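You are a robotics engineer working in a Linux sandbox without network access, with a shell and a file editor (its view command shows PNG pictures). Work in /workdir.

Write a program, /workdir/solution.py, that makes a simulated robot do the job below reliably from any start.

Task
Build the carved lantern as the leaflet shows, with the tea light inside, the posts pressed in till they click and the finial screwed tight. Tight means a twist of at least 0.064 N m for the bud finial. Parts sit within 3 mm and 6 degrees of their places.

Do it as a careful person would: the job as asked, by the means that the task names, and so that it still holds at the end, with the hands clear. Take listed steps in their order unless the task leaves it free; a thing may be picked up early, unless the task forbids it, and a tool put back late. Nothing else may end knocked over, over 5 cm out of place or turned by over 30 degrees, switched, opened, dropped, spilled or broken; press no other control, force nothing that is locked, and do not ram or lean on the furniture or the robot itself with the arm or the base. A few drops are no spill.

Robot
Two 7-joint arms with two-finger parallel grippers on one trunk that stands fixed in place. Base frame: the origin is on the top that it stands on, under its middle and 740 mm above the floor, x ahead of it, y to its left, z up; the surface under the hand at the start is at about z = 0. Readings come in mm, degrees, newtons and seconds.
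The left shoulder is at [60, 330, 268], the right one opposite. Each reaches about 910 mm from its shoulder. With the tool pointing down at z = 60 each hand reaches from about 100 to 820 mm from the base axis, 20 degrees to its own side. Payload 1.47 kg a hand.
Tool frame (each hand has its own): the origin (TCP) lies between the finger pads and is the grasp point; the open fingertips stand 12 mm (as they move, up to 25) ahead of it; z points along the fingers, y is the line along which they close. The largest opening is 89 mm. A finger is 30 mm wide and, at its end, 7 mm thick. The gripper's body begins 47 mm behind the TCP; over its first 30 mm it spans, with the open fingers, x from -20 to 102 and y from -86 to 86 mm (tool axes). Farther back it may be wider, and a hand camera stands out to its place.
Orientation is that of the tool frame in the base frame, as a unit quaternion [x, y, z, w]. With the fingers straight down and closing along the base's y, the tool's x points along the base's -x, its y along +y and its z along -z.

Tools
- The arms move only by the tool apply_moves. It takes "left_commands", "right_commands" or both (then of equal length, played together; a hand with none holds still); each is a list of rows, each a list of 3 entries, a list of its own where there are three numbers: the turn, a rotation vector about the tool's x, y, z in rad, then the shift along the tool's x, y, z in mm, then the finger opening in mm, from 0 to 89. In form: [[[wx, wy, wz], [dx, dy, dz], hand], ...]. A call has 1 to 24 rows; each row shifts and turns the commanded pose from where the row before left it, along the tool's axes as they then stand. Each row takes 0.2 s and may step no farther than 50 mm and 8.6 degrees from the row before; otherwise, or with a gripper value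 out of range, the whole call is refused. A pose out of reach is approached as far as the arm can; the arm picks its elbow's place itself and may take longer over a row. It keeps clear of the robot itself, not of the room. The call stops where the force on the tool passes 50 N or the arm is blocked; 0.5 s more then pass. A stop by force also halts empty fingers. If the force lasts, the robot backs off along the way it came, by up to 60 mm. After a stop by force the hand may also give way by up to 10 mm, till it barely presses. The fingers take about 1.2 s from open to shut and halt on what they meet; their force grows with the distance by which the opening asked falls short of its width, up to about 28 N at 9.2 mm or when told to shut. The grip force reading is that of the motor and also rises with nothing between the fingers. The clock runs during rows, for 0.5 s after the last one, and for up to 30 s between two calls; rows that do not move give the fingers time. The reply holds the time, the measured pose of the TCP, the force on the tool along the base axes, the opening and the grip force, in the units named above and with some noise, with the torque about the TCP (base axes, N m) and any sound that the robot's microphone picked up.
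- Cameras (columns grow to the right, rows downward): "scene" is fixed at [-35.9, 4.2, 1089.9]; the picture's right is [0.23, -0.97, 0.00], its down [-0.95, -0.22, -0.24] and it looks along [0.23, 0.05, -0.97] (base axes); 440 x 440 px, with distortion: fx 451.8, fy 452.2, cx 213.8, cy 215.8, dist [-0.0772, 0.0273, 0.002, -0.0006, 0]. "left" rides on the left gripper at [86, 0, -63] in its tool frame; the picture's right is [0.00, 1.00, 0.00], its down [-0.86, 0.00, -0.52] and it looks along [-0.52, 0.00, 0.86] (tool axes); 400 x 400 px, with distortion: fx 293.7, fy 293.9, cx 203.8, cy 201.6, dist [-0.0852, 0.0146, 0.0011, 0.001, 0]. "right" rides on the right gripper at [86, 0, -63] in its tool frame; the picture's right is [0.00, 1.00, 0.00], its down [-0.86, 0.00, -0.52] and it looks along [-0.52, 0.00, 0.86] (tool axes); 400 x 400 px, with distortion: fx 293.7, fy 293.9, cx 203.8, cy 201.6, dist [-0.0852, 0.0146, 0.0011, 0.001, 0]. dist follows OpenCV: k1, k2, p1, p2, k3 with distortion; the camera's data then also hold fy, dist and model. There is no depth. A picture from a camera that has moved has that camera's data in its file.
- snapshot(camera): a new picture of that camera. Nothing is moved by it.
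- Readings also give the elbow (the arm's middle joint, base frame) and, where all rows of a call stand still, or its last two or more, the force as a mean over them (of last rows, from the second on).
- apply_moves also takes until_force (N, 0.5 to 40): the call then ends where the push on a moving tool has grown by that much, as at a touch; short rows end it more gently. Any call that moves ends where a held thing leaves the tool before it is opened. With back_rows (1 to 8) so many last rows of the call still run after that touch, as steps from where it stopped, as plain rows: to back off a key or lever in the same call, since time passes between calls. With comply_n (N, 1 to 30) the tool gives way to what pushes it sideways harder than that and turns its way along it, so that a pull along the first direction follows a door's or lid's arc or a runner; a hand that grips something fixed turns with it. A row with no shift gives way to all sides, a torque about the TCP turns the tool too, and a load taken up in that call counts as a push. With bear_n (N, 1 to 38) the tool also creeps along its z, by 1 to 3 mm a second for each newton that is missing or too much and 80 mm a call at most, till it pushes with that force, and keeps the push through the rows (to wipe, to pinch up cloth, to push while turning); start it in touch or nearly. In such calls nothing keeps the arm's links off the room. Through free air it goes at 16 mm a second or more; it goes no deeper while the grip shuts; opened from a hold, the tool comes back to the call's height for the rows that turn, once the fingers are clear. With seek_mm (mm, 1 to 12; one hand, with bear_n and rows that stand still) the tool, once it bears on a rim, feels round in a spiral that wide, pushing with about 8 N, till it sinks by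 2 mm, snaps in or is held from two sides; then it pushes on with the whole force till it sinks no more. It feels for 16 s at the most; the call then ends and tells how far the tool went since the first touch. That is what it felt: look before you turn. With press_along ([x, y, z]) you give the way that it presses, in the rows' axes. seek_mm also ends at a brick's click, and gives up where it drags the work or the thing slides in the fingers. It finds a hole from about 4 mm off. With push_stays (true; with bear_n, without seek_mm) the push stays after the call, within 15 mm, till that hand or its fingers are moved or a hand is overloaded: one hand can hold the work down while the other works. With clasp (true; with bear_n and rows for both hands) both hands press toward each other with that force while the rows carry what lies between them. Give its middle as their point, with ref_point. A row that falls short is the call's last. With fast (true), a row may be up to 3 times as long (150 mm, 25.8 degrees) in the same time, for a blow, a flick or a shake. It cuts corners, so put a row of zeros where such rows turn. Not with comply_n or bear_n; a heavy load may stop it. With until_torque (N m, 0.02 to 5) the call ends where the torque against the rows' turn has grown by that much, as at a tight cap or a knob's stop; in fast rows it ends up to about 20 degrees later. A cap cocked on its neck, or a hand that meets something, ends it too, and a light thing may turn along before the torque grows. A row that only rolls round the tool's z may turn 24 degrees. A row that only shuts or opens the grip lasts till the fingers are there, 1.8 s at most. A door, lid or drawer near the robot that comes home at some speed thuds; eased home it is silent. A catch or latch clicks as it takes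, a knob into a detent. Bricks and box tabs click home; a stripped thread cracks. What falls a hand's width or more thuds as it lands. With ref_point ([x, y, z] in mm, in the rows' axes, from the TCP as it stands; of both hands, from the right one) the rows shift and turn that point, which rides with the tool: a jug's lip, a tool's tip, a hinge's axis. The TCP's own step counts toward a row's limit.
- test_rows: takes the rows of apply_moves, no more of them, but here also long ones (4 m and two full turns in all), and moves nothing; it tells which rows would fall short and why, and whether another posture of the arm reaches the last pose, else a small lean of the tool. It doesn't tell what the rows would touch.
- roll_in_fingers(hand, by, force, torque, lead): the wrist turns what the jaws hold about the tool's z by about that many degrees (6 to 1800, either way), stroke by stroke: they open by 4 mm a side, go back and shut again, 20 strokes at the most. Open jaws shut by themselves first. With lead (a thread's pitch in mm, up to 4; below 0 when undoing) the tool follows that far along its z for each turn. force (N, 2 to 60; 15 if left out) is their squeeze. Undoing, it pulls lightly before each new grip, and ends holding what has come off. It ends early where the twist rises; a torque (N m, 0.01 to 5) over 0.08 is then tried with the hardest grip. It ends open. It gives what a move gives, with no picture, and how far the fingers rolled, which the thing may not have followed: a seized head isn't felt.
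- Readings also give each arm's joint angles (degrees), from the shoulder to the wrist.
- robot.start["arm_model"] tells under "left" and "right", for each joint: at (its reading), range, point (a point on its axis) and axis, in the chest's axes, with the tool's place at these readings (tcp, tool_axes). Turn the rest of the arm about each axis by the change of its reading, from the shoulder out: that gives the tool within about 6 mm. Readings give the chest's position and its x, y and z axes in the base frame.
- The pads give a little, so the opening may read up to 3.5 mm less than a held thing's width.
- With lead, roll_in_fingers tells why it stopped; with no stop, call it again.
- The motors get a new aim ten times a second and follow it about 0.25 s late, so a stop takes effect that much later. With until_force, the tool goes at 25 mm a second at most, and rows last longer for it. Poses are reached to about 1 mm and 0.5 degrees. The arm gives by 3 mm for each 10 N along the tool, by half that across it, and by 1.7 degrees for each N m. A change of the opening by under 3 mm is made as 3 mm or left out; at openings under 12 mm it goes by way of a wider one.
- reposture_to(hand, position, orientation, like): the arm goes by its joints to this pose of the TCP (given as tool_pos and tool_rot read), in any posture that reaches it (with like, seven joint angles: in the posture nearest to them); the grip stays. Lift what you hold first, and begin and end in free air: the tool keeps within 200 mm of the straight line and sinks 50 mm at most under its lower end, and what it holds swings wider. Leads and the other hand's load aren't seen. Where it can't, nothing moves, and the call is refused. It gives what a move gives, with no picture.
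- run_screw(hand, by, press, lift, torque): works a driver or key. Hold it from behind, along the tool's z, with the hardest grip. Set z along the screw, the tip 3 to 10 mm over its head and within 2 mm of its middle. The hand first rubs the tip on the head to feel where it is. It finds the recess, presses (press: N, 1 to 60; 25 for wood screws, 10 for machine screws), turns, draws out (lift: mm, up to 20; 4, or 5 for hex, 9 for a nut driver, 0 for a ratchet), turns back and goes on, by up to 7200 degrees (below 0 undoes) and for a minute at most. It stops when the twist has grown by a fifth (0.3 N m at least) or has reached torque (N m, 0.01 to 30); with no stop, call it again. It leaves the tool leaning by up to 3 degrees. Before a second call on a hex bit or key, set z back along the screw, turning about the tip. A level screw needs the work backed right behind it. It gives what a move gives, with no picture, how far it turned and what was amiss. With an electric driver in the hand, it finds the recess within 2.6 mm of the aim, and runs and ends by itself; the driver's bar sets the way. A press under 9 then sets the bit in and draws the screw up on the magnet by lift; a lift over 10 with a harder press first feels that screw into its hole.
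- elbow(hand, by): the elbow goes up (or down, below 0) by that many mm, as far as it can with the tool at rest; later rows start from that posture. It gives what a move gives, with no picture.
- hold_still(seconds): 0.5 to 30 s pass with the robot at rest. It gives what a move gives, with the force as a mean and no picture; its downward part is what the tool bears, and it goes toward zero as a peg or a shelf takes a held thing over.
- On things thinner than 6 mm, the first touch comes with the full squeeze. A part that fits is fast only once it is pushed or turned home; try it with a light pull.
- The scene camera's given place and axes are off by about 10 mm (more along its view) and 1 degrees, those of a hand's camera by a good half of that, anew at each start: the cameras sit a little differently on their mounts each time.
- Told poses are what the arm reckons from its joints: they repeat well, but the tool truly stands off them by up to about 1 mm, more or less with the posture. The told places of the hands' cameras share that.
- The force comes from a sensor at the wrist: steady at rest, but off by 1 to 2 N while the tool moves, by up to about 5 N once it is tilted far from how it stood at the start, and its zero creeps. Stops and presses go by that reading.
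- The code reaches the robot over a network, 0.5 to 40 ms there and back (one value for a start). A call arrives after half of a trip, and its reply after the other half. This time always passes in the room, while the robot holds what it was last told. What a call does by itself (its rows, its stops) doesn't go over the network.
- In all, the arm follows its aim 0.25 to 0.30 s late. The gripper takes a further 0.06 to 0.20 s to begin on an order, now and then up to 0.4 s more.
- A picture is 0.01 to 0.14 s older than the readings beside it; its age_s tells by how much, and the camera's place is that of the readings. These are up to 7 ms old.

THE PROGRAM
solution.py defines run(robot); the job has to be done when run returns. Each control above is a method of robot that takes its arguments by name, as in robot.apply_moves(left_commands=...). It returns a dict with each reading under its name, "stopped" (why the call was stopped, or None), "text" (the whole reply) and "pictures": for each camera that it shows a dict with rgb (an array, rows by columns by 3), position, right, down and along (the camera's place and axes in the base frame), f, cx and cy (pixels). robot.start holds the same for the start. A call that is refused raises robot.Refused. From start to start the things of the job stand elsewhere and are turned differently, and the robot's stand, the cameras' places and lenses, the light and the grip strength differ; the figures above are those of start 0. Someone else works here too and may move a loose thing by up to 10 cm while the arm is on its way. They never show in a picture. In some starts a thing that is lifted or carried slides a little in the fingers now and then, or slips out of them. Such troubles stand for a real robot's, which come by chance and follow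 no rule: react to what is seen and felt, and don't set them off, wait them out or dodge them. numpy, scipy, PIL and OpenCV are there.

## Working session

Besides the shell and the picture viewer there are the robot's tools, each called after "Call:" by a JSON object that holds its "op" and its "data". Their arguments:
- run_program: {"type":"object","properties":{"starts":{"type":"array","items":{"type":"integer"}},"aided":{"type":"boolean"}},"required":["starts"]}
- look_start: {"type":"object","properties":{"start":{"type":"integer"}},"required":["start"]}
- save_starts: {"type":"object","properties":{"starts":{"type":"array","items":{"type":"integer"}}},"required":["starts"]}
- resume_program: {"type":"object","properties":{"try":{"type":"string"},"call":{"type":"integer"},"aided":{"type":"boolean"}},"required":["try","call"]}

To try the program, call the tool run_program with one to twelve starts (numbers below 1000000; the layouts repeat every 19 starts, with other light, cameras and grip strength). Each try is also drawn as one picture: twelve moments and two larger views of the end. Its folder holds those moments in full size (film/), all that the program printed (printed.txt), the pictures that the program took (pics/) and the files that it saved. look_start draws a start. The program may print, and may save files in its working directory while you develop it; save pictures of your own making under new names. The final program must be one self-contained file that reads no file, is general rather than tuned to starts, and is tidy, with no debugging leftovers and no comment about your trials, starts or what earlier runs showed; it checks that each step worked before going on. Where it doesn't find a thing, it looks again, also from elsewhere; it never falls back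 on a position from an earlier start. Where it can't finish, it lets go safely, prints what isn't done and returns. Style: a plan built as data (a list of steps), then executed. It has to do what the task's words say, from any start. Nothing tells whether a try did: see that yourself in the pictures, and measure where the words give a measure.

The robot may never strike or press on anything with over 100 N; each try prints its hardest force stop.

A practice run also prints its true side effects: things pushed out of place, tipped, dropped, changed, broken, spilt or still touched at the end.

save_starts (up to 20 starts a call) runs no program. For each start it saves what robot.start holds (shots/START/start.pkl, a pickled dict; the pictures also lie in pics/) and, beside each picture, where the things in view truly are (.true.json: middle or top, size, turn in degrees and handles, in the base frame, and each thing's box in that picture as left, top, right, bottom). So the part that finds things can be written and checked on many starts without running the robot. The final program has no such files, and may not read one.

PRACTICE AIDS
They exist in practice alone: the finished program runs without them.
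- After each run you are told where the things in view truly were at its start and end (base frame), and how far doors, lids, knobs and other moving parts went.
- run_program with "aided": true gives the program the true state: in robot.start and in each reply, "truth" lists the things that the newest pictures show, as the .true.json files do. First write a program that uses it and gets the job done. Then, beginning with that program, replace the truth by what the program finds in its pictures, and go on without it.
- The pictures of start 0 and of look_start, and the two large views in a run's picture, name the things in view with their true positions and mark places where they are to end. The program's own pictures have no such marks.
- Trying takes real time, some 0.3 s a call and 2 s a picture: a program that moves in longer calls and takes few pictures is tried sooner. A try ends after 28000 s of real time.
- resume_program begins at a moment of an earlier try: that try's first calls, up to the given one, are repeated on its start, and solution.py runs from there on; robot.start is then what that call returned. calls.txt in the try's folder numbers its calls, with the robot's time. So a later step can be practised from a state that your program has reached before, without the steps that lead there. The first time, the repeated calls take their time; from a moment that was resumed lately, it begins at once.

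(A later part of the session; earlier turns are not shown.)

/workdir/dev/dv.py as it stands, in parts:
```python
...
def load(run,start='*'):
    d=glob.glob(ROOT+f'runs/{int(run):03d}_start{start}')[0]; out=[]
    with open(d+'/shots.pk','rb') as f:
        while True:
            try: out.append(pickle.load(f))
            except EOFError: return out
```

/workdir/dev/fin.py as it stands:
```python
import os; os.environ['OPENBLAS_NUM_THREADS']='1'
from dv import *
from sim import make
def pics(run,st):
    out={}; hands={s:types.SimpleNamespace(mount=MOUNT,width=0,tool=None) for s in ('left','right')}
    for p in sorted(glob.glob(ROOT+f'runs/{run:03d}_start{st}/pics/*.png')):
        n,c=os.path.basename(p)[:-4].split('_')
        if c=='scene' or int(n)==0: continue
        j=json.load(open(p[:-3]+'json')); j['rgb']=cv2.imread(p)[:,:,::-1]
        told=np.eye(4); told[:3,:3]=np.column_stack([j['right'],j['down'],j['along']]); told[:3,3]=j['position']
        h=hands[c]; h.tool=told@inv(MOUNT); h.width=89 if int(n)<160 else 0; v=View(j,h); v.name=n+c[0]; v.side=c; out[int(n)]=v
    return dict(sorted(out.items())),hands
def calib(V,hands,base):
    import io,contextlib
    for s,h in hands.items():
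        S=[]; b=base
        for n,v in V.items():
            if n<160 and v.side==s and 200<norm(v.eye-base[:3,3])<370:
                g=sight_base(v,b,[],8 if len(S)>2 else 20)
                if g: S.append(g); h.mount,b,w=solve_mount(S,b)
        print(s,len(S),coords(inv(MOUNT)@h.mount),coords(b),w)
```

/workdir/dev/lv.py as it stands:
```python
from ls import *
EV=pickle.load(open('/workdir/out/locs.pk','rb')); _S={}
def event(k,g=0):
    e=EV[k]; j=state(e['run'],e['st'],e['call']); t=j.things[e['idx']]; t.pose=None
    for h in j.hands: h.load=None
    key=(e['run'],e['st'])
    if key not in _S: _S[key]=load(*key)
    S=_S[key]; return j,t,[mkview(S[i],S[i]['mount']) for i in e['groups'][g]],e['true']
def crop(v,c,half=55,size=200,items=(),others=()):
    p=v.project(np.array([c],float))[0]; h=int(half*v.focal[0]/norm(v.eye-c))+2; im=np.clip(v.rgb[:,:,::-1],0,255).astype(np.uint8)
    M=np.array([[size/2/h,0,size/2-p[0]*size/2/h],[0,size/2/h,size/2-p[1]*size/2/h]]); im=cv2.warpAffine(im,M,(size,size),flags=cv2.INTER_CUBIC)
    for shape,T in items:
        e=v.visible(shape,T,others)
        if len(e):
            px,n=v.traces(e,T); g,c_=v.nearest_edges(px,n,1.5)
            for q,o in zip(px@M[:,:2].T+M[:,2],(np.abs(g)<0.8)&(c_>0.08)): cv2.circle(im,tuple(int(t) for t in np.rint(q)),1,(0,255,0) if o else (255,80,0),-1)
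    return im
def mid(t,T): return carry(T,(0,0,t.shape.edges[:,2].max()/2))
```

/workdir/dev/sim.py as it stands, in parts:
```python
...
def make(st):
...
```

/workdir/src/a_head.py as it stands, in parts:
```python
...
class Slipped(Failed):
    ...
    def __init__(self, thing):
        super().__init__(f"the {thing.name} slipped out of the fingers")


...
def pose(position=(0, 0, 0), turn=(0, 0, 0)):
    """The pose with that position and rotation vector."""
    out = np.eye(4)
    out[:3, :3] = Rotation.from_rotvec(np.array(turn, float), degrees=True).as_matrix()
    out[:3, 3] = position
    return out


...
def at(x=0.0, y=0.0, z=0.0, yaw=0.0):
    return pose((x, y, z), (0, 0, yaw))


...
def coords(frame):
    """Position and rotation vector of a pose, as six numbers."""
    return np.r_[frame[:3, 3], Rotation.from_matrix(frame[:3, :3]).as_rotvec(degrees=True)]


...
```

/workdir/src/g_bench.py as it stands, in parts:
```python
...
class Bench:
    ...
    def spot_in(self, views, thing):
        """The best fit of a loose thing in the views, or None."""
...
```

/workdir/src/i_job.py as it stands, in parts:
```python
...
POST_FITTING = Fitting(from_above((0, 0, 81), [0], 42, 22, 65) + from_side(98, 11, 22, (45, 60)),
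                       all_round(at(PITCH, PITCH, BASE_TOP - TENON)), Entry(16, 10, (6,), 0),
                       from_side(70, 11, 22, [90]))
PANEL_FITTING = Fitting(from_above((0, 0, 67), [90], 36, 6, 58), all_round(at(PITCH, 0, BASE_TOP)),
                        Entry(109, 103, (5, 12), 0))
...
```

View /workdir/out/a.png

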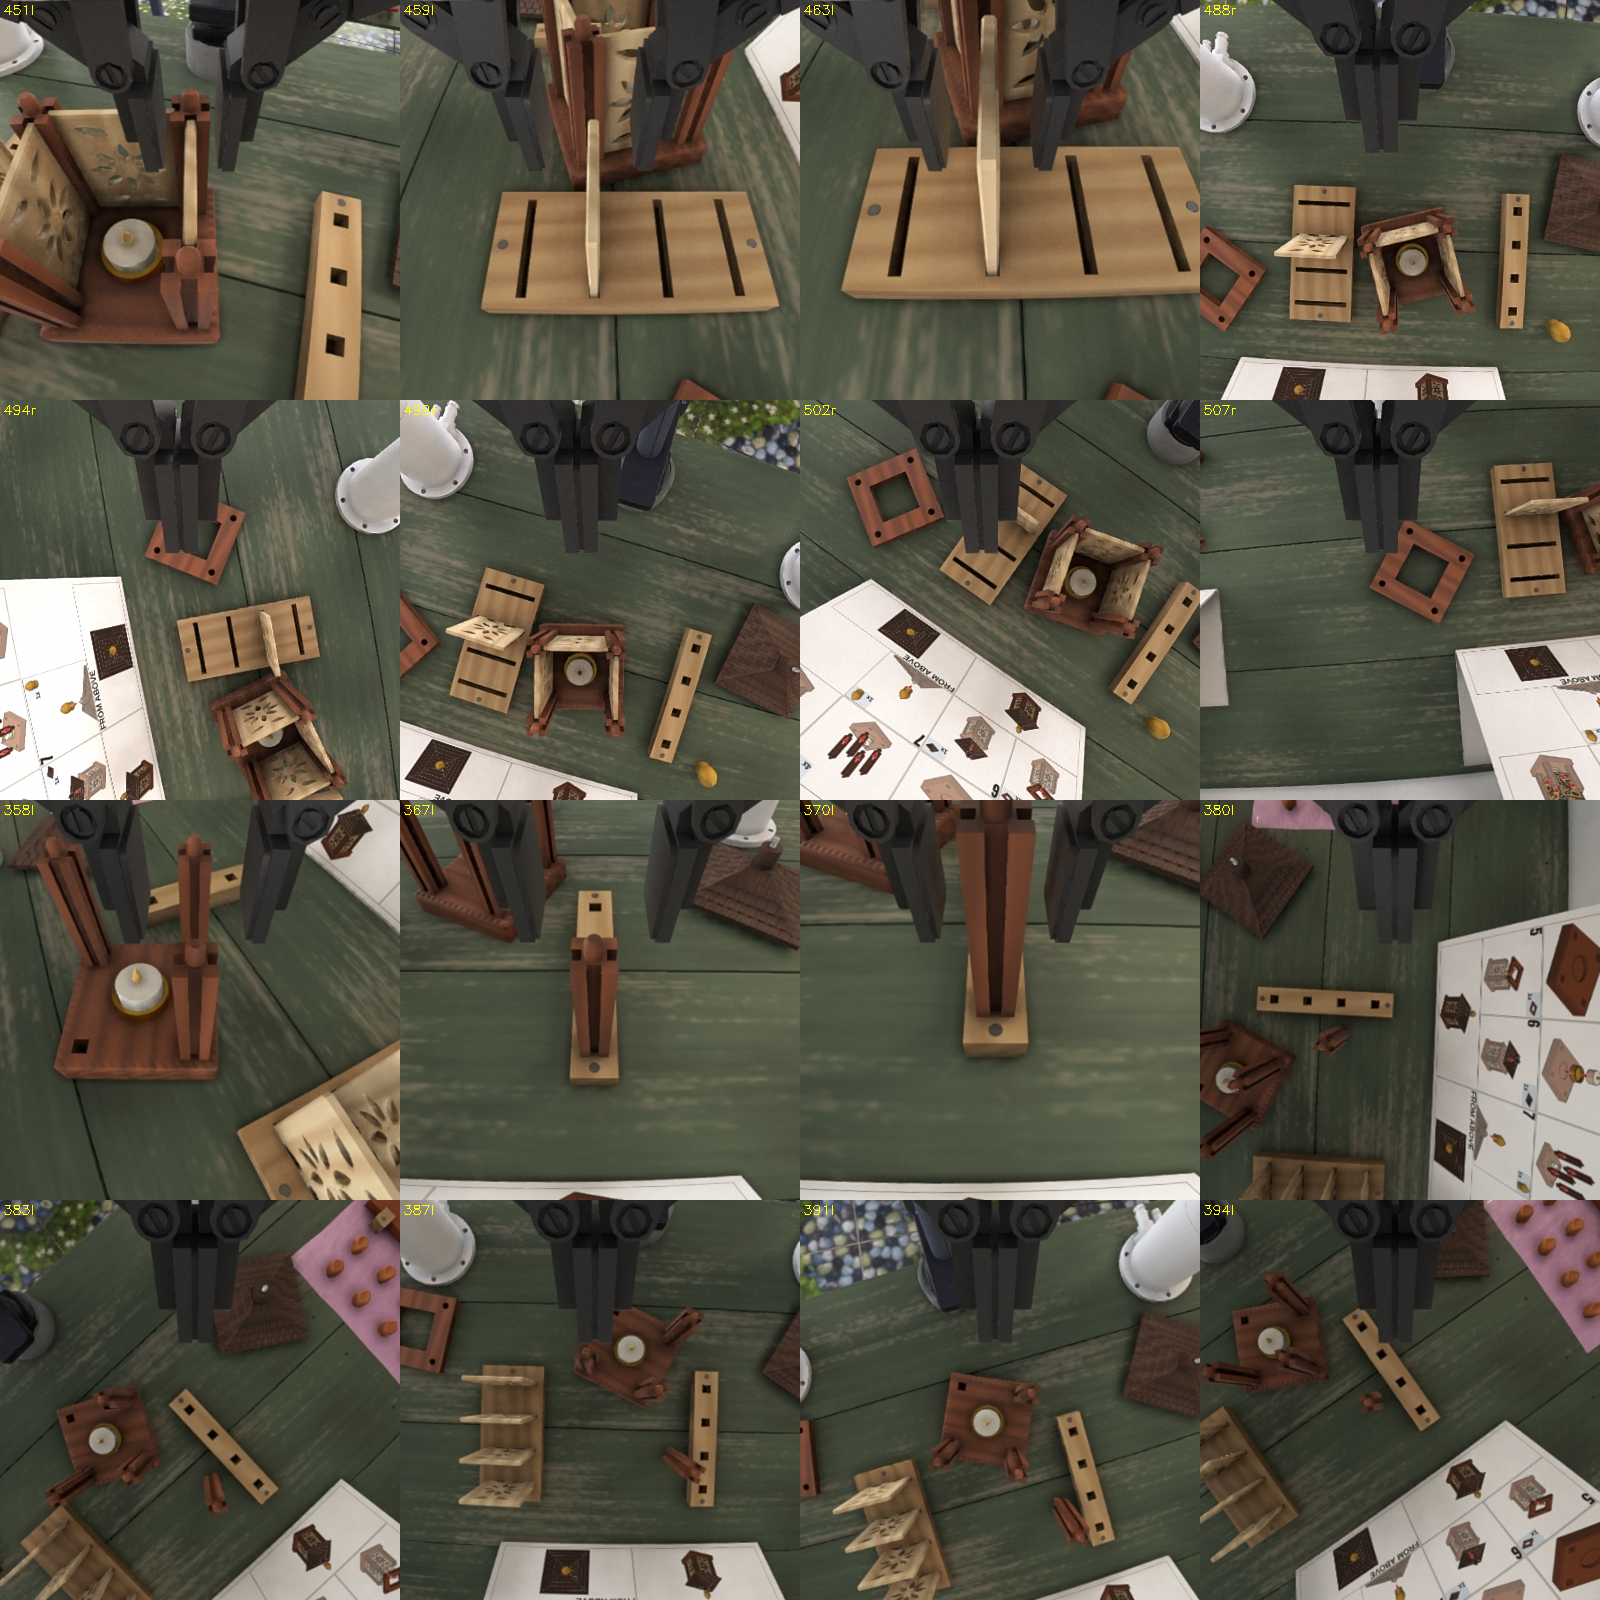

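```bash
cd /workdir/dev; cat > g2.py <<'E'
from fin import *
def state(st):
    V,H=pics(36,st)
    for s,m in pickle.load(open(f'/tmp/m{st}.pk','rb')).items(): H[s].mount=m
    j=make(st%19); j.cup.pose=j.base.pose@at(z=20); j.light.pose=j.base.pose@at(z=30)
    for p,s in zip(j.posts,POST_FITTING.seats): p.pose=j.base.pose@s; p.racked=False
    if st==5001:
        j.finial.pose=at(419,240)
        for p,s in zip(j.panels,PANEL_FITTING.seats): p.pose=j.base.pose@s; p.racked=False
        t=min(j.panels,key=lambda p:-p.pose[0,3]); ns=[(488,494,499),(502,507,510,521,525,528,532)]
    else:
        j.finial.pose=at(300,-511); t=min(j.posts,key=lambda p:p.pose[0,3]); ns=[(380,383,387),(391,394,398,401,413,418,421,425)]
    t.pose=None
    return j,t,V,ns
if __name__=='__main__':
  for st in (5001,5007):
    j,t,V,ns=state(st)
    for n in ns:
        t0=time.time(); f=j.spot_in([V[k] for k in n],t); print('=>',f and (coords(f.pose),f.score,f.count),time.time()-t0)
E
python3 g2.py
```

```text
flat []
   gathered [6.53 6.33 6.27 6.2  6.08 5.98 5.89 5.82 5.63 5.12]
   astray [ 288. -128.   72.] 91 -> [ 283. -121.   75.] 94 0.36 162 12
   astray [ 288. -128.   72.] 89 -> [ 285. -121.   75.] 85 0.37 165 11
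   astray [ 300. -134.   58.] 90 -> [ 290. -130.   51.] 97 0.31 119 17
   astray [ 300. -134.   58.] 90 -> [ 293. -129.   57.] 73 0.32 121 14
   astray [ 306. -133.   45.] 92 -> [ 300. -134.   46.] 88 0.28 109 13
   astray [ 306. -133.   45.] 88 -> [ 314. -134.   50.] 82 0.26 101 16
   astray [ 293. -124.   96.] 97 -> [ 287. -118.   94.] 93 0.35 145 7
   astray [ 293. -124.   96.] 83 -> [ 285. -118.   93.] 88 0.4 161 7
   astray [ 298. -138.   37.] 85 -> [ 288. -131.   35.] 82 0.3 117 2
   astray [ 298. -138.   37.] 95 -> [ 289. -132.   35.] 102 0.29 111 -2
   astray [ 290. -130.   53.] 90 -> [ 286. -134.   45.] 89 0.4 146 13
   astray [ 290. -130.   53.] 90 -> [ 289. -135.   45.] 93 0.4 155 10
   astray [ 288. -128.   72.] 0 -> [ 295. -129.   57.] 0 0.26 88 -8
   astray [ 288. -128.   72.] 180 -> [ 295. -129.   58.] 180 0.25 82 -9
   astray [ 300. -134.   58.] 0 -> [ 308. -137.   76.] 0 0.31 138 6
   astray [ 300. -134.   58.] 180 -> [ 308. -138.   78.] 180 0.33 146 6
   astray [ 306. -133.   45.] 0 -> [ 309. -140.   69.] 0 0.28 124 -1
   astray [ 306. -133.   45.] 180 -> [ 309. -138.   67.] 180 0.27 94 -5
=> None 16.25669002532959
flat []
   gathered [7.09 6.56 6.5  6.46 6.41 6.38 6.29 6.08 5.91 5.71]
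   astray [ 300. -141.   25.] 96 -> [ 288. -136.   27.] 97 0.3 171 -4
   astray [ 300. -141.   25.] 84 -> [ 288. -133.   23.] 90 0.42 223 -4
   astray [ 353. -142.   26.] 91 -> [ 355. -138.   21.] 87 0.33 151 -9
   astray [ 353. -142.   26.] 89 -> [ 357. -136.   26.] 92 0.33 175 -4
   astray [ 266. -137.   23.] 87 -> [ 260. -133.   17.] 89 0.38 115 -9
   astray [ 266. -137.   23.] 93 -> [ 271. -136.   21.] 97 0.28 95 -9
   astray [ 352. -134.   28.] 97 -> [ 358. -134.   32.] 98 0.34 188 -3
   astray [ 352. -134.   28.] 83 -> [ 345. -129.   27.] 80 0.39 190 -9
   astray [ 274. -140.   21.] 95 -> [ 282. -145.   23.] 89 0.41 221 -3
   astray [ 274. -140.   21.] 85 -> [ 282. -130.   15.] 87 0.62 173 -9
   astray [ 296. -143.   23.] 85 -> [ 288. -130.   15.] 90 0.57 242 -6
   astray [ 296. -143.   23.] 95 -> [ 287. -130.   15.] 91 0.6 237 -7
   astray [ 300. -141.   25.] 0 -> [ 307. -139.   17.] 0 0.34 121 -35
   astray [ 300. -141.   25.] 180 -> [ 307. -140.   17.] 180 0.34 118 -37
   astray [ 353. -142.   26.] 0 -> [ 353. -139.   40.] 0 0.42 138 -12
   astray [ 353. -142.   26.] 180 -> [ 353. -139.   42.] 180 0.41 136 -12
   astray [ 266. -137.   23.] 0 -> [ 265. -134.   18.] 0 0.36 121 -34
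   astray [ 266. -137.   23.] 180 -> [ 265. -134.   16.] 180 0.41 134 -39
=> (array([ 235.19, -129.47,   16.01,  128.16,   -0.49,  125.99]), np.float64(0.6), np.float64(201.45)) 22.61662983894348
flat []
   gathered [4.38 4.14 4.03 3.88 3.79 3.74 3.68 3.48 3.22 2.87]
   astray [258.   8.  40.] 95 -> [251.  11.  41.] 98 0.27 192 -6
   astray [258.   8.  40.] 85 -> [254.  -1.  41.] 82 0.28 202 -8
   astray [259.  10.  43.] 87 -> [250.   9.  48.] 81 0.27 185 -4
   astray [259.  10.  43.] 93 -> [249.  11.  47.] 93 0.24 142 -5
   astray [258.  -9.  33.] 83 -> [254. -16.  32.] 84 0.27 153 -13
   astray [258.  -9.  33.] 97 -> [248.  -7.  34.] 99 0.28 162 -13
   astray [221.  18.  39.] 97 -> [226.  21.  41.] 98 0.28 202 -6
   astray [221.  18.  39.] 83 -> [228.  10.  36.] 80 0.18 92 -13
   astray [254.  12.  37.] 102 -> [246.   8.  39.] 105 0.23 150 -13
   astray [254.  12.  37.] 78 -> [254.  12.  40.] 82 0.26 163 -9
   astray [263. -14.  35.] 91 -> [259. -12.  35.] 90 0.32 200 -7
   astray [263. -14.  35.] 89 -> [273.  -7.  35.] 90 0.33 208 -6
   astray [258.   8.  40.] 0 -> [263.   6.  55.] 0 0.24 97 -13
   astray [258.   8.  40.] 180 -> [265.   3.  56.] 180 0.26 61 -11
   astray [259.  10.  43.] 0 -> [263.   5.  53.] 0 0.31 129 -11
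   astray [259.  10.  43.] 180 -> [266.  11.  58.] 180 0.27 77 -13
   astray [258.  -9.  33.] 0 -> [262.  -9.  41.] 0 0.22 69 -20
   astray [258.  -9.  33.] 180 -> [262.  -2.  26.] 180 0.25 40 -33
=> None 17.445479154586792
flat []
   gathered [6.07 5.57 5.39 5.15 5.11 5.03 4.87 4.63 4.47 4.15]
   astray [206.   6.  36.] 90 -> [196.   9.  39.] 92 0.32 309 -5
   astray [206.   6.  36.] 90 -> [205.  17.  38.] 87 0.32 337 -6
   astray [215.  17.  39.] 79 -> [212.  14.  46.] 80 0.29 296 -5
   astray [215.  17.  39.] 101 -> [217.   9.  36.] 96 0.25 219 -10
   astray [203.  14.  37.] 95 -> [205.  17.  40.] 92 0.31 316 -3
   astray [203.  14.  37.] 85 -> [203.   5.  33.] 76 0.29 231 -13
   astray [227.  21.  39.] 91 -> [222.  16.  32.] 94 0.26 204 -11
   astray [227.  21.  39.] 89 -> [233.  14.  38.] 86 0.24 183 -7
   astray [200.  11.  41.] 100 -> [197.  17.  39.] 97 0.36 329 -5
   astray [200.  11.  41.] 80 -> [191.   9.  37.] 78 0.38 310 -12
   astray [204.  13.  42.] 84 -> [208.  15.  47.] 81 0.33 335 -4
   astray [204.  13.  42.] 96 -> [199.   6.  51.] 97 0.35 321 -3
   astray [206.   6.  36.] 0 -> [215.   5.  15.] 0 0.27 112 -46
   astray [206.   6.  36.] 180 -> [211.   9.  15.] 180 0.25 69 -44
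   astray [215.  17.  39.] 0 -> [219.   9.  19.] 0 0.26 111 -41
   astray [215.  17.  39.] 180 -> [217.  14.  20.] 180 0.25 68 -39
   astray [203.  14.  37.] 0 -> [210.  10.  18.] 0 0.27 123 -42
   astray [203.  14.  37.] 180 -> [210.  10.  18.] 180 0.25 77 -41
=> None 29.51901888847351
```

```bash
cd /workdir; for d in runs/0[12][0-9]_* runs/03[0-3]_*; do grep -v "^  drop\|toppled" $d/printed.txt | grep -A1 slipped | grep -q . && { if ! grep -q "drop \|toppled" $d/printed.txt; then echo $d $(grep -A1 slipped $d/printed.txt | cut -c1-130| sed 's/slipped out of the fingers//' | tr '\n' '|'); fi; }; done | cut -c1-330
```

```text
runs/021_start7 ! c158 s1 put the cup in the bas: the cup |! c247 s3 get the finial ready: the finial is not where it was|
runs/021_start9 ! c158 s1 put the cup in the bas: the cup |! c254 s3 get the finial ready: the right hand did not get to where it was sent (it found no way there; nothing moved)|
runs/026_start15 ! c453 s20 put the roof on the fr: the roof |BUILT 556 calls 1831 s|
runs/029_start25 ! c220 s3 get the finial ready: the finial |! c484 s19 put the top frame on t: there is no way to carry the top frame|
runs/029_start29 ! c202 s3 get the finial ready: the finial |! c532 s19 put the top frame on t: the top frame |! c592 s19 put the top frame on t: the top frame is not seated|--|! c691 s21 screw the finial on: the finial |! c701 s21 screw the finial on: there is no way to carry the finial|
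runs/029_start54 ! c680 s20 put the roof on the fr: the roof |BUILT 761 calls 1910 s|
runs/030_start58 ! c580 s20 put the roof on the fr: the roof |! c775 s20 put the roof on the fr: the roof is nowhere to be seen|
runs/032_start104 ! c575 s23 put the top frame on t: the top frame | loc top frame ([372.0, -335.0, 7.0], 0) true [([372.0, -334.0, 7.0], 0)] 2 pics|
runs/032_start96 ! c234 s3 get the finial ready: the finial | loc finial None true [([541.0, 300.0, 15.0], 113)] 0 pics|--|! c311 s3 get the finial ready: the finial | loc finial ([483.0, 259.0, 23.0], 0) true [([482.0, 260.0, 23.0], 0)] 3 pics|
runs/032_start98 ! c608 s23 put the top frame on t: the top frame | loc top frame ([429.0, -181.0, 7.0], 0) true [([428.0, -181.0, 7.0], 0)] 3 pics|! c631 s23 put the top frame on t: the top frame | loc top frame ([428.0, -180.0, 7.0], 0) true [([428.0, -181.0, 7.0], 0)] 2 pics|! c690 s24 put the roof on the fr: the roof | loc r
runs/032_start99 ! c543 s24 put the roof on the fr: the roof | loc roof ([100.0, -192.0, 39.0], 0) true [([100.0, -193.0, 39.0], 0)] 5 pics|
runs/033_start114 TOPPLE FAILED 652 the roof |! c653 s24 put the roof on the fr: the roof | loc roof ([152.0, -197.0, 30.0], 138) true [([151.0, -196.0, 30.0], 138)] 13 pics|grep: runs/025_start1/printed.txt: No such file or directory
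```

```bash
cd /workdir; sed -n '330,352p' runs/036_start5007/calls.txt | tr '\n' ';'; echo; sed -n '405,424p' runs/036_start5001/calls.txt | tr '\n' ';'; cat dev/rec.py
```

```text
330 557.1 s apply_moves;331 559.5 s apply_moves;332 560.9 s apply_moves;333 561.8 s apply_moves;334 564.6 s apply_moves;335 565.4 s apply_moves;336 566.4 s apply_moves;337 566.4 s snapshot;338 568.6 s apply_moves;339 569.6 s apply_moves;340 569.6 s snapshot;341 571.8 s apply_moves;342 573.7 s elbow;343 574.7 s apply_moves;344 574.7 s snapshot;345 599.8 s apply_moves;346 600.7 s apply_moves;347 600.8 s snapshot;348 602.9 s apply_moves;349 603.9 s apply_moves;350 603.9 s snapshot;351 606.2 s apply_moves;352 607.4 s elbow;
405 659.1 s apply_moves;406 659.1 s snapshot;407 660.3 s apply_moves;408 661.0 s apply_moves;409 663.7 s apply_moves;410 665.1 s apply_moves;411 667.5 s apply_moves;412 669.2 s apply_moves;413 670.3 s apply_moves;414 670.3 s snapshot;415 671.1 s apply_moves;416 673.6 s apply_moves;417 673.6 s snapshot;418 675.0 s apply_moves;419 676.4 s apply_moves;420 677.4 s apply_moves;421 678.6 s apply_moves;422 679.5 s apply_moves;423 682.3 s apply_moves;424 684.5 s apply_moves;
# ---- development recorder
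import pickle as _pickle
np.set_printoptions(precision=2, suppress=True, linewidth=220)
class Recorder:
    def __init__(s, robot):
        s._r=robot; s.start=robot.start; s.Refused=robot.Refused; s._last=dict(robot.start); s._n=0; s._k=0; s._f=open('shots.pk','wb'); s._log=open('log.txt','w'); s.tag=''; s.hands={}; s.truth=None
    def __getattr__(s, name):
        fn=getattr(s._r,name)
        def call(**kw):
            s._n+=1
            r=fn(**kw)
            if name=='snapshot':
                c=kw['camera']; p=dict(r['pictures'][c]); p['cam']=c; p['name']=f"c{s._n} {s.tag}"; p['truth']=r.get('truth'); p['call']=s._n
                s.truth=[q for q in s.truth or [] if q['name'] not in [x['name'] for x in r.get('truth') or []]]+(r.get('truth') or [])
                for h in ('left','right'):
                    for k in ('tool_pos','tool_rot','gripper_width'): p[h+'_'+k]=s._last[h+'_'+k]
                if c in s.hands: p['mount']=s.hands[c].mount
                _pickle.dump(p,s._f); s._f.flush(); print(s._n,'snap',c,'#',s._k,file=s._log); s._k+=1
            elif name=='test_rows': print(s._n,'test',r['text'][:200],file=s._log)
            else:
                s._last.update(r); h=kw.get('hand') or ('left' if 'left_commands' in kw else 'right' if 'right_commands' in kw else getattr(s,'_h','left')); s._h=h
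                T=pose(r[h+'_tool_pos'],Rotation.from_quat(r[h+'_tool_rot']).as_rotvec(degrees=True)); y,sw=twist_and_swing(T)
                ex=[l[:160] if not l.startswith('stopped in row') or 'as much as was asked' not in l else 'TOUCH' for l in r['text'].split('\n') if not l.startswith(('left_','right_','chest','time','truth','left joints','right joints'))]
                o={k:v for k,v in kw.items() if 'commands' not in k and k!='hand'}
                s.line=f"{s._n} t{r['time']} {name[:5]} {h[0]} {T[:3,3]} y{y:.1f} {sw[:2]} F{r[h+'_ft_force']} T{r[h+'_ft_torque']} w{r[h+'_gripper_width']} g{r[h+'_grasp_force']} J{np.round(r[h+'_joint angles']).astype(int)} el{r[h+'_elbow'][2]:.0f} {o or ''} {ex or ''}"
                print(s.line,file=s._log); s._log.flush()
            return r
        return call

def _grips():
    return [g for k,v in sorted(globals().items()) if k.endswith('_FITTING') for g in v.grips+v.spare+v.under+v.rough]
def _state(b):
    return dict(busy=b.hands.index(b.busy),things={k:(t.pose,t.seat,t.shape if 'rack' in t.name else None) for k,t in enumerate(b.things)},lantern=[b.things.index(t) for t in b.lantern],racked=[t.racked for t in b.things],scenery=b.scenery,spots=b.spots,readings={k:v for k,v in b.hands[0].readings.items() if k not in ('pictures','truth')},
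        hands=[dict(mount=h.mount,aim=h.aim,opening=h.opening,held=h.held,heard=h.heard,hold=h.hold and tuple(h.hold),load=h.load and b.things.index(h.load)) for h in b.hands])
def save_state(robot,b,tag):
    st=_state(b); st['things']={k:(p,s,None if sh is None else tuple(sh)) for k,(p,s,sh) in st['things'].items()}
    _pickle.dump(st,open(f'state_{robot._n}.pk','wb')); print(f'== state {robot._n} {tag}',file=robot._log)
def load_state(robot,b,run,call):
    import glob
    st=_pickle.load(open(glob.glob(f'/workdir/runs/{run}/state_{call}.pk')[0],'rb')); robot._n=call
    b.lantern[:]=[b.things[k] for k in st['lantern']]
    for k,t in enumerate(b.things):
        t.pose,t.seat,sh=st['things'][k]; t.racked=bool(st['racked'][k])
        if sh is not None: t.shape=Shape(*sh)
    for r,z in ((b.post_rack,POST_FOOT),(b.panel_rack,PANEL_FOOT)): b.slots[r]=[at(slot,0,z) for slot in RACK_SLOTS]
    b.scenery=st['scenery']; b.spots=st.get('spots',[]); b.hands[0].readings.update(st['readings']); robot._last.update(st['readings'])
    b.busy=b.hands[st.get('busy',0)]
    for h,d in zip(b.hands,st['hands']):
        h.__dict__.update(d); h.load=d['load'] and b.things[d['load']]
        h.hold=min(_grips(),key=lambda g:np.abs(g.pose-d['hold'][0]).sum()+abs(g.width-d['hold'][2])) if d.get('hold') else None
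```

```bash
cd /workdir; cat > solution.py <<'E'
def run(robot):
    print(robot.start["text"][:1500])
    print([(t["name"], t["centre"], t.get("tilt")) for t in robot.start.get("truth") or []][:0])
    for s in ("left",):
        r = robot.snapshot(camera=s)
        print([(t["name"], t["centre"], t.get("tilt")) for t in r.get("truth") or [] if "panel" in t["name"] or "post" in t["name"]])
E
sed -n '324,331p' runs/036_start5007/calls.txt | tr '\n' ';'
```

```text
324 550.6 s apply_moves;325 550.6 s snapshot;326 551.5 s apply_moves;327 554.3 s apply_moves;328 554.3 s snapshot;329 555.7 s apply_moves;330 557.1 s apply_moves;331 559.5 s apply_moves;
```

Call:
{"op": "resume_program", "data": {"try": "runs/036_start5001", "call": 419, "aided": true}}

```text
start 5001: the program ran to its end; ended at 676 s after 1 calls; force stops 0; side effects: ln side2 is still touched; picture: runs/037_start5001/film.png
truly, at the start (base frame, mm): lantern base middle [309.0, -1.0, 13.0], turned -74.0 degrees; brass candle cup middle [357.0, 315.0, 9.0], turned -135.0 degrees; battery tea light middle [438.0, -24.0, 19.0], turned -123.0 degrees; pierced panel middle [231.0, -140.0, 57.0], turned -90.0 degrees; pierced panel middle [283.0, -140.0, 57.0], turned -90.0 degrees; pierced panel middle [335.0, -140.0, 57.0], turned -90.0 degrees; pierced panel middle [387.0, -140.0, 57.0], turned -90.0 degrees; top frame middle [362.0, -316.0, 7.0], turned -122.0 degrees; lantern roof middle [217.0, 291.0, 39.0], turned -100.0 degrees; grooved post middle [231.0, 160.0, 74.0], turned -90.0 degrees; grooved post middle [283.0, 160.0, 74.0], turned -90.0 degrees; grooved post middle [335.0, 160.0, 74.0], turned -90.0 degrees; grooved post middle [387.0, 160.0, 74.0], turned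 -90.0 degrees; bud finial middle [437.0, 109.0, 15.0], turned 62.0 degrees; carved lantern leaflet middle [585.0, -62.0, 133.0], turned -90.0 degrees
truly, at the end (base frame, mm): lantern base middle [309.0, -1.0, 13.0], turned -74.0 degrees; pierced panel middle [295.0, 43.0, 79.0], turned 16.0 degrees; pierced panel middle [283.0, -140.0, 57.0], turned -90.0 degrees; pierced panel middle [320.0, -45.0, 79.0], turned -164.0 degrees; pierced panel middle [265.0, -14.0, 79.0], turned 106.0 degrees; top frame middle [362.0, -316.0, 7.0], turned -122.0 degrees; lantern roof middle [217.0, 291.0, 39.0], turned -100.0 degrees; grooved post middle [365.0, -33.0, 78.0], turned -164.0 degrees; grooved post middle [277.0, -58.0, 78.0], turned -164.0 degrees; grooved post middle [252.0, 30.0, 78.0], turned -164.0 degrees; carved lantern leaflet middle [585.0, -62.0, 133.0], turned -90.0 degrees; hip piece middle [-8.0, -772.0, 12.0], turned -96.0 degrees; upper tail piece middle [-13.0, -660.0, 12.0], turned -85.0 degrees; chest piece middle [-15.0, -892.0, 12.0], turned -82.0 degrees
time: 676.4
left_tool_pos: [283.1, -138.2, 121.0]
left_tool_rot: [-0.707, 0.708, -0.001, 0.001]
left_ft_force: [-0.4, 0.1, 1.0]
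left_ft_torque: [-0.01, -0.04, -0.01]
left_gripper_width: 6.0
left_grasp_force: 0.0
left_joint angles: [59.4, 16.5, 5.4, 114.6, -2.1, 49.0, -24.0]
left_elbow: [124.1, 212.8, 534.0]
right_tool_pos: [-287.2, -743.4, 329.9]
right_tool_rot: [-0.423, 0.906, 0.0, 0.001]
right_ft_force: [-0.2, 0.5, 0.0]
right_ft_torque: [-0.08, -0.03, 0.01]
right_gripper_width: 0.0
right_grasp_force: 22.9
right_joint angles: [-132.2, 12.6, 2.5, 84.5, -0.5, 83.0, 0.2]
right_elbow: [-16.0, -417.2, 542.9]
left joints allow a turn about the tool's z of: [160.0, -210.0]
chest position: [0.1, 0.1, 268.1]
chest axes: [[1.0, 0.0, 0.0], [0.0, 1.0, 0.0], [0.0, 0.0, 1.0]]
[]
[('pierced panel', [295.0, 43.0, 79.0], 0), ('pierced panel', [283.0, -140.0, 57.0], 0), ('pierced panel', [320.0, -45.0, 79.0], 0), ('pierced panel', [265.0, -14.0, 79.0], 0), ('grooved post', [365.0, -33.0, 78.0], 0), ('grooved post', [277.0, -58.0, 78.0], 0), ('grooved post', [252.0, 30.0, 78.0], 0), ('grooved post', [340.0, 56.0, 78.0], 0)]
```

Call:
{"op": "resume_program", "data": {"try": "runs/036_start5007", "call": 331, "aided": true}}

```text
start 5007: the program ran to its end; ended at 560 s after 1 calls; force stops 0; side effects: none; picture: runs/038_start5007/film.png
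truly, at the start (base frame, mm): lantern base middle [228.0, -11.0, 13.0], turned 65.0 degrees; brass candle cup middle [548.0, 266.0, 9.0], turned -142.0 degrees; battery tea light middle [386.0, -358.0, 19.0], turned 150.0 degrees; pierced panel middle [281.0, -190.0, 57.0], turned -90.0 degrees; pierced panel middle [333.0, -190.0, 57.0], turned -90.0 degrees; pierced panel middle [385.0, -190.0, 57.0], turned -90.0 degrees; pierced panel middle [437.0, -190.0, 57.0], turned -90.0 degrees; top frame middle [196.0, -359.0, 7.0], turned -11.0 degrees; lantern roof middle [229.0, 303.0, 39.0], turned -122.0 degrees; grooved post middle [281.0, 110.0, 74.0], turned -90.0 degrees; grooved post middle [333.0, 110.0, 74.0], turned -90.0 degrees; grooved post middle [385.0, 110.0, 74.0], turned -90.0 degrees; grooved post middle [437.0, 110.0, 74.0], turned -90.0 degrees; bud finial middle [448.0, -83.0, 15.0], turned -20.0 degrees; carved lantern leaflet middle [630.0, 5.0, 133.0], turned -89.0 degrees; round petal middle [404.0, 438.0, 10.0], turned -89.0 degrees
truly, at the end (base frame, mm): lantern base middle [228.0, -12.0, 13.0], turned 65.0 degrees; brass candle cup middle [228.0, -11.0, 29.0], turned 105.0 degrees; battery tea light middle [229.0, -12.0, 49.0], turned -142.0 degrees; pierced panel middle [281.0, -190.0, 57.0], turned -90.0 degrees; pierced panel middle [333.0, -190.0, 57.0], turned -90.0 degrees; pierced panel middle [385.0, -190.0, 57.0], turned -90.0 degrees; pierced panel middle [437.0, -190.0, 57.0], turned -90.0 degrees; top frame middle [196.0, -359.0, 7.0], turned -11.0 degrees; lantern roof middle [229.0, 303.0, 39.0], turned -122.0 degrees; grooved post middle [206.0, 50.0, 78.0], turned -115.0 degrees; grooved post middle [289.0,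 11.0, 78.0], turned -115.0 degrees; grooved post middle [250.0, -73.0, 78.0], turned 155.0 degrees; grooved post middle [385.0, 59.0, 68.0], turned -115.0 degrees; bud finial middle [300.0, -511.0, 23.0], turned 15.0 degrees; carved lantern leaflet middle [630.0, 5.0, 133.0], turned -89.0 degrees
time: 559.5
left_tool_pos: [368.3, 45.5, 277.9]
left_tool_rot: [0.958, -0.286, -0.004, 0.0]
left_ft_force: [-0.1, -0.5, 0.2]
left_ft_torque: [0.04, -0.02, -0.01]
left_gripper_width: 0.0
left_grasp_force: 12.8
left_joint angles: [21.1, -11.6, 19.8, 120.1, 4.2, 71.2, 5.9]
left_elbow: [43.8, 317.0, 564.8]
right_tool_pos: [-287.5, -743.8, 329.5]
right_tool_rot: [-0.421, 0.907, 0.002, 0.001]
right_ft_force: [0.2, 0.0, 0.5]
right_ft_torque: [0.02, 0.03, -0.01]
right_gripper_width: 45.1
right_grasp_force: 0.0
right_joint angles: [-132.3, 12.8, 2.8, 84.4, -0.7, 83.1, 0.6]
right_elbow: [-16.2, -416.8, 542.1]
left joints allow a turn about the tool's z of: [180.0, -170.0]
chest position: [-0.0, 0.2, 268.0]
chest axes: [[1.0, 0.0, 0.0], [0.0, 1.0, 0.0], [0.0, 0.0, 1.0]]
heard: thud
stopped in row 8 (left hand): the held thing left the tool; the commanded pose is now the measured one
[]
[('pierced panel', [281.0, -190.0, 57.0], 0), ('pierced panel', [333.0, -190.0, 57.0], 0), ('pierced panel', [385.0, -190.0, 57.0], 0), ('pierced panel', [437.0, -190.0, 57.0], 0), ('grooved post', [206.0, 50.0, 78.0], 0), ('grooved post', [289.0, 11.0, 78.0], 0), ('grooved post', [250.0, -73.0, 78.0], 0), ('grooved post', [385.0, 59.0, 69.0], 2)]
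```

```bash
cd /workdir; cp bak/solution_034.py solution.py; ls -d runs/03[7-9]*
```

```text
runs/037_start5001
runs/038_start5007
```

```bash
cd /workdir/dev; cat a5.py; cat ls.py | head -30; ls ../runs/*/loc_*.pk | wc -l; grep -l "drop post\|drop panel" ../runs/*/printed.txt
```

```text
from lv import *
import io,contextlib
ks=list(map(int,sys.argv[2:])) or range(len(EV)); verbose=sys.argv[1]=='v'
for k in ks:
    g=1 if k in (5,18,31,37,46,51) else 0
    j,t,V,tr=event(k,g); t0=time.time()
    with contextlib.redirect_stdout(sys.stdout if verbose else io.StringIO()): f=j.spot_in(V,t)
    if f: err=norm(mid(t,f.pose)-tr['centre']); de=lean_of(f.pose)-tr['tilt']
    print(k,t.name,tr['centre'],tr['tilt'],'->',f and f"{err:.1f}mm {de:.0f}deg s{f.score:.2f} n{f.count:.0f}",f'{time.time()-t0:.0f}s','' if f and err<(6 if tr['tilt']%90>2 else 3) and abs(de)<7 else '<<<<<',flush=True)
from sim import *
exec(open('/workdir/dev/rec.py').read())
def state(run,start,call):
    f=Fake(0); f._last={}; j=Job(f); load_state(f,j,f'{int(run):03d}_start{start}',call); return j
def why(j,t,F,rough=False):
  print(t.name,coords(t.pose).round())
  for h in j.hands:
   for g in F.grips+F.spare:
    for f in t.alike(t.pose):
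        T=f@g.pose; s=j.strain(h,T,g.opening)
        if s<1e9:
            so=j.solids(t); pts=carry(T,hand_points(round(g.opening)))
            print(h.side[0],np.round(twist_and_swing(T)[0]),twist_and_swing(T)[1][:2].round(),h.posture(T).joints[4:].round(),round(s,1),'hand',round(j.room(pts,so)),'arm',round(j.room(h.arm(T),so)),'sq',round(j.squeeze(h,T,g.opening,so),1))
def scen(j):
    for b in j.scenery:
        from scipy.optimize import linprog
        r=[[linprog(s*np.eye(3)[k],A_ub=b[:,:3],b_ub=-b[:,3],bounds=(None,None)).x[k] for s in (1,-1)] for k in range(3)]
        print(np.round(r).astype(int).tolist())
120
```

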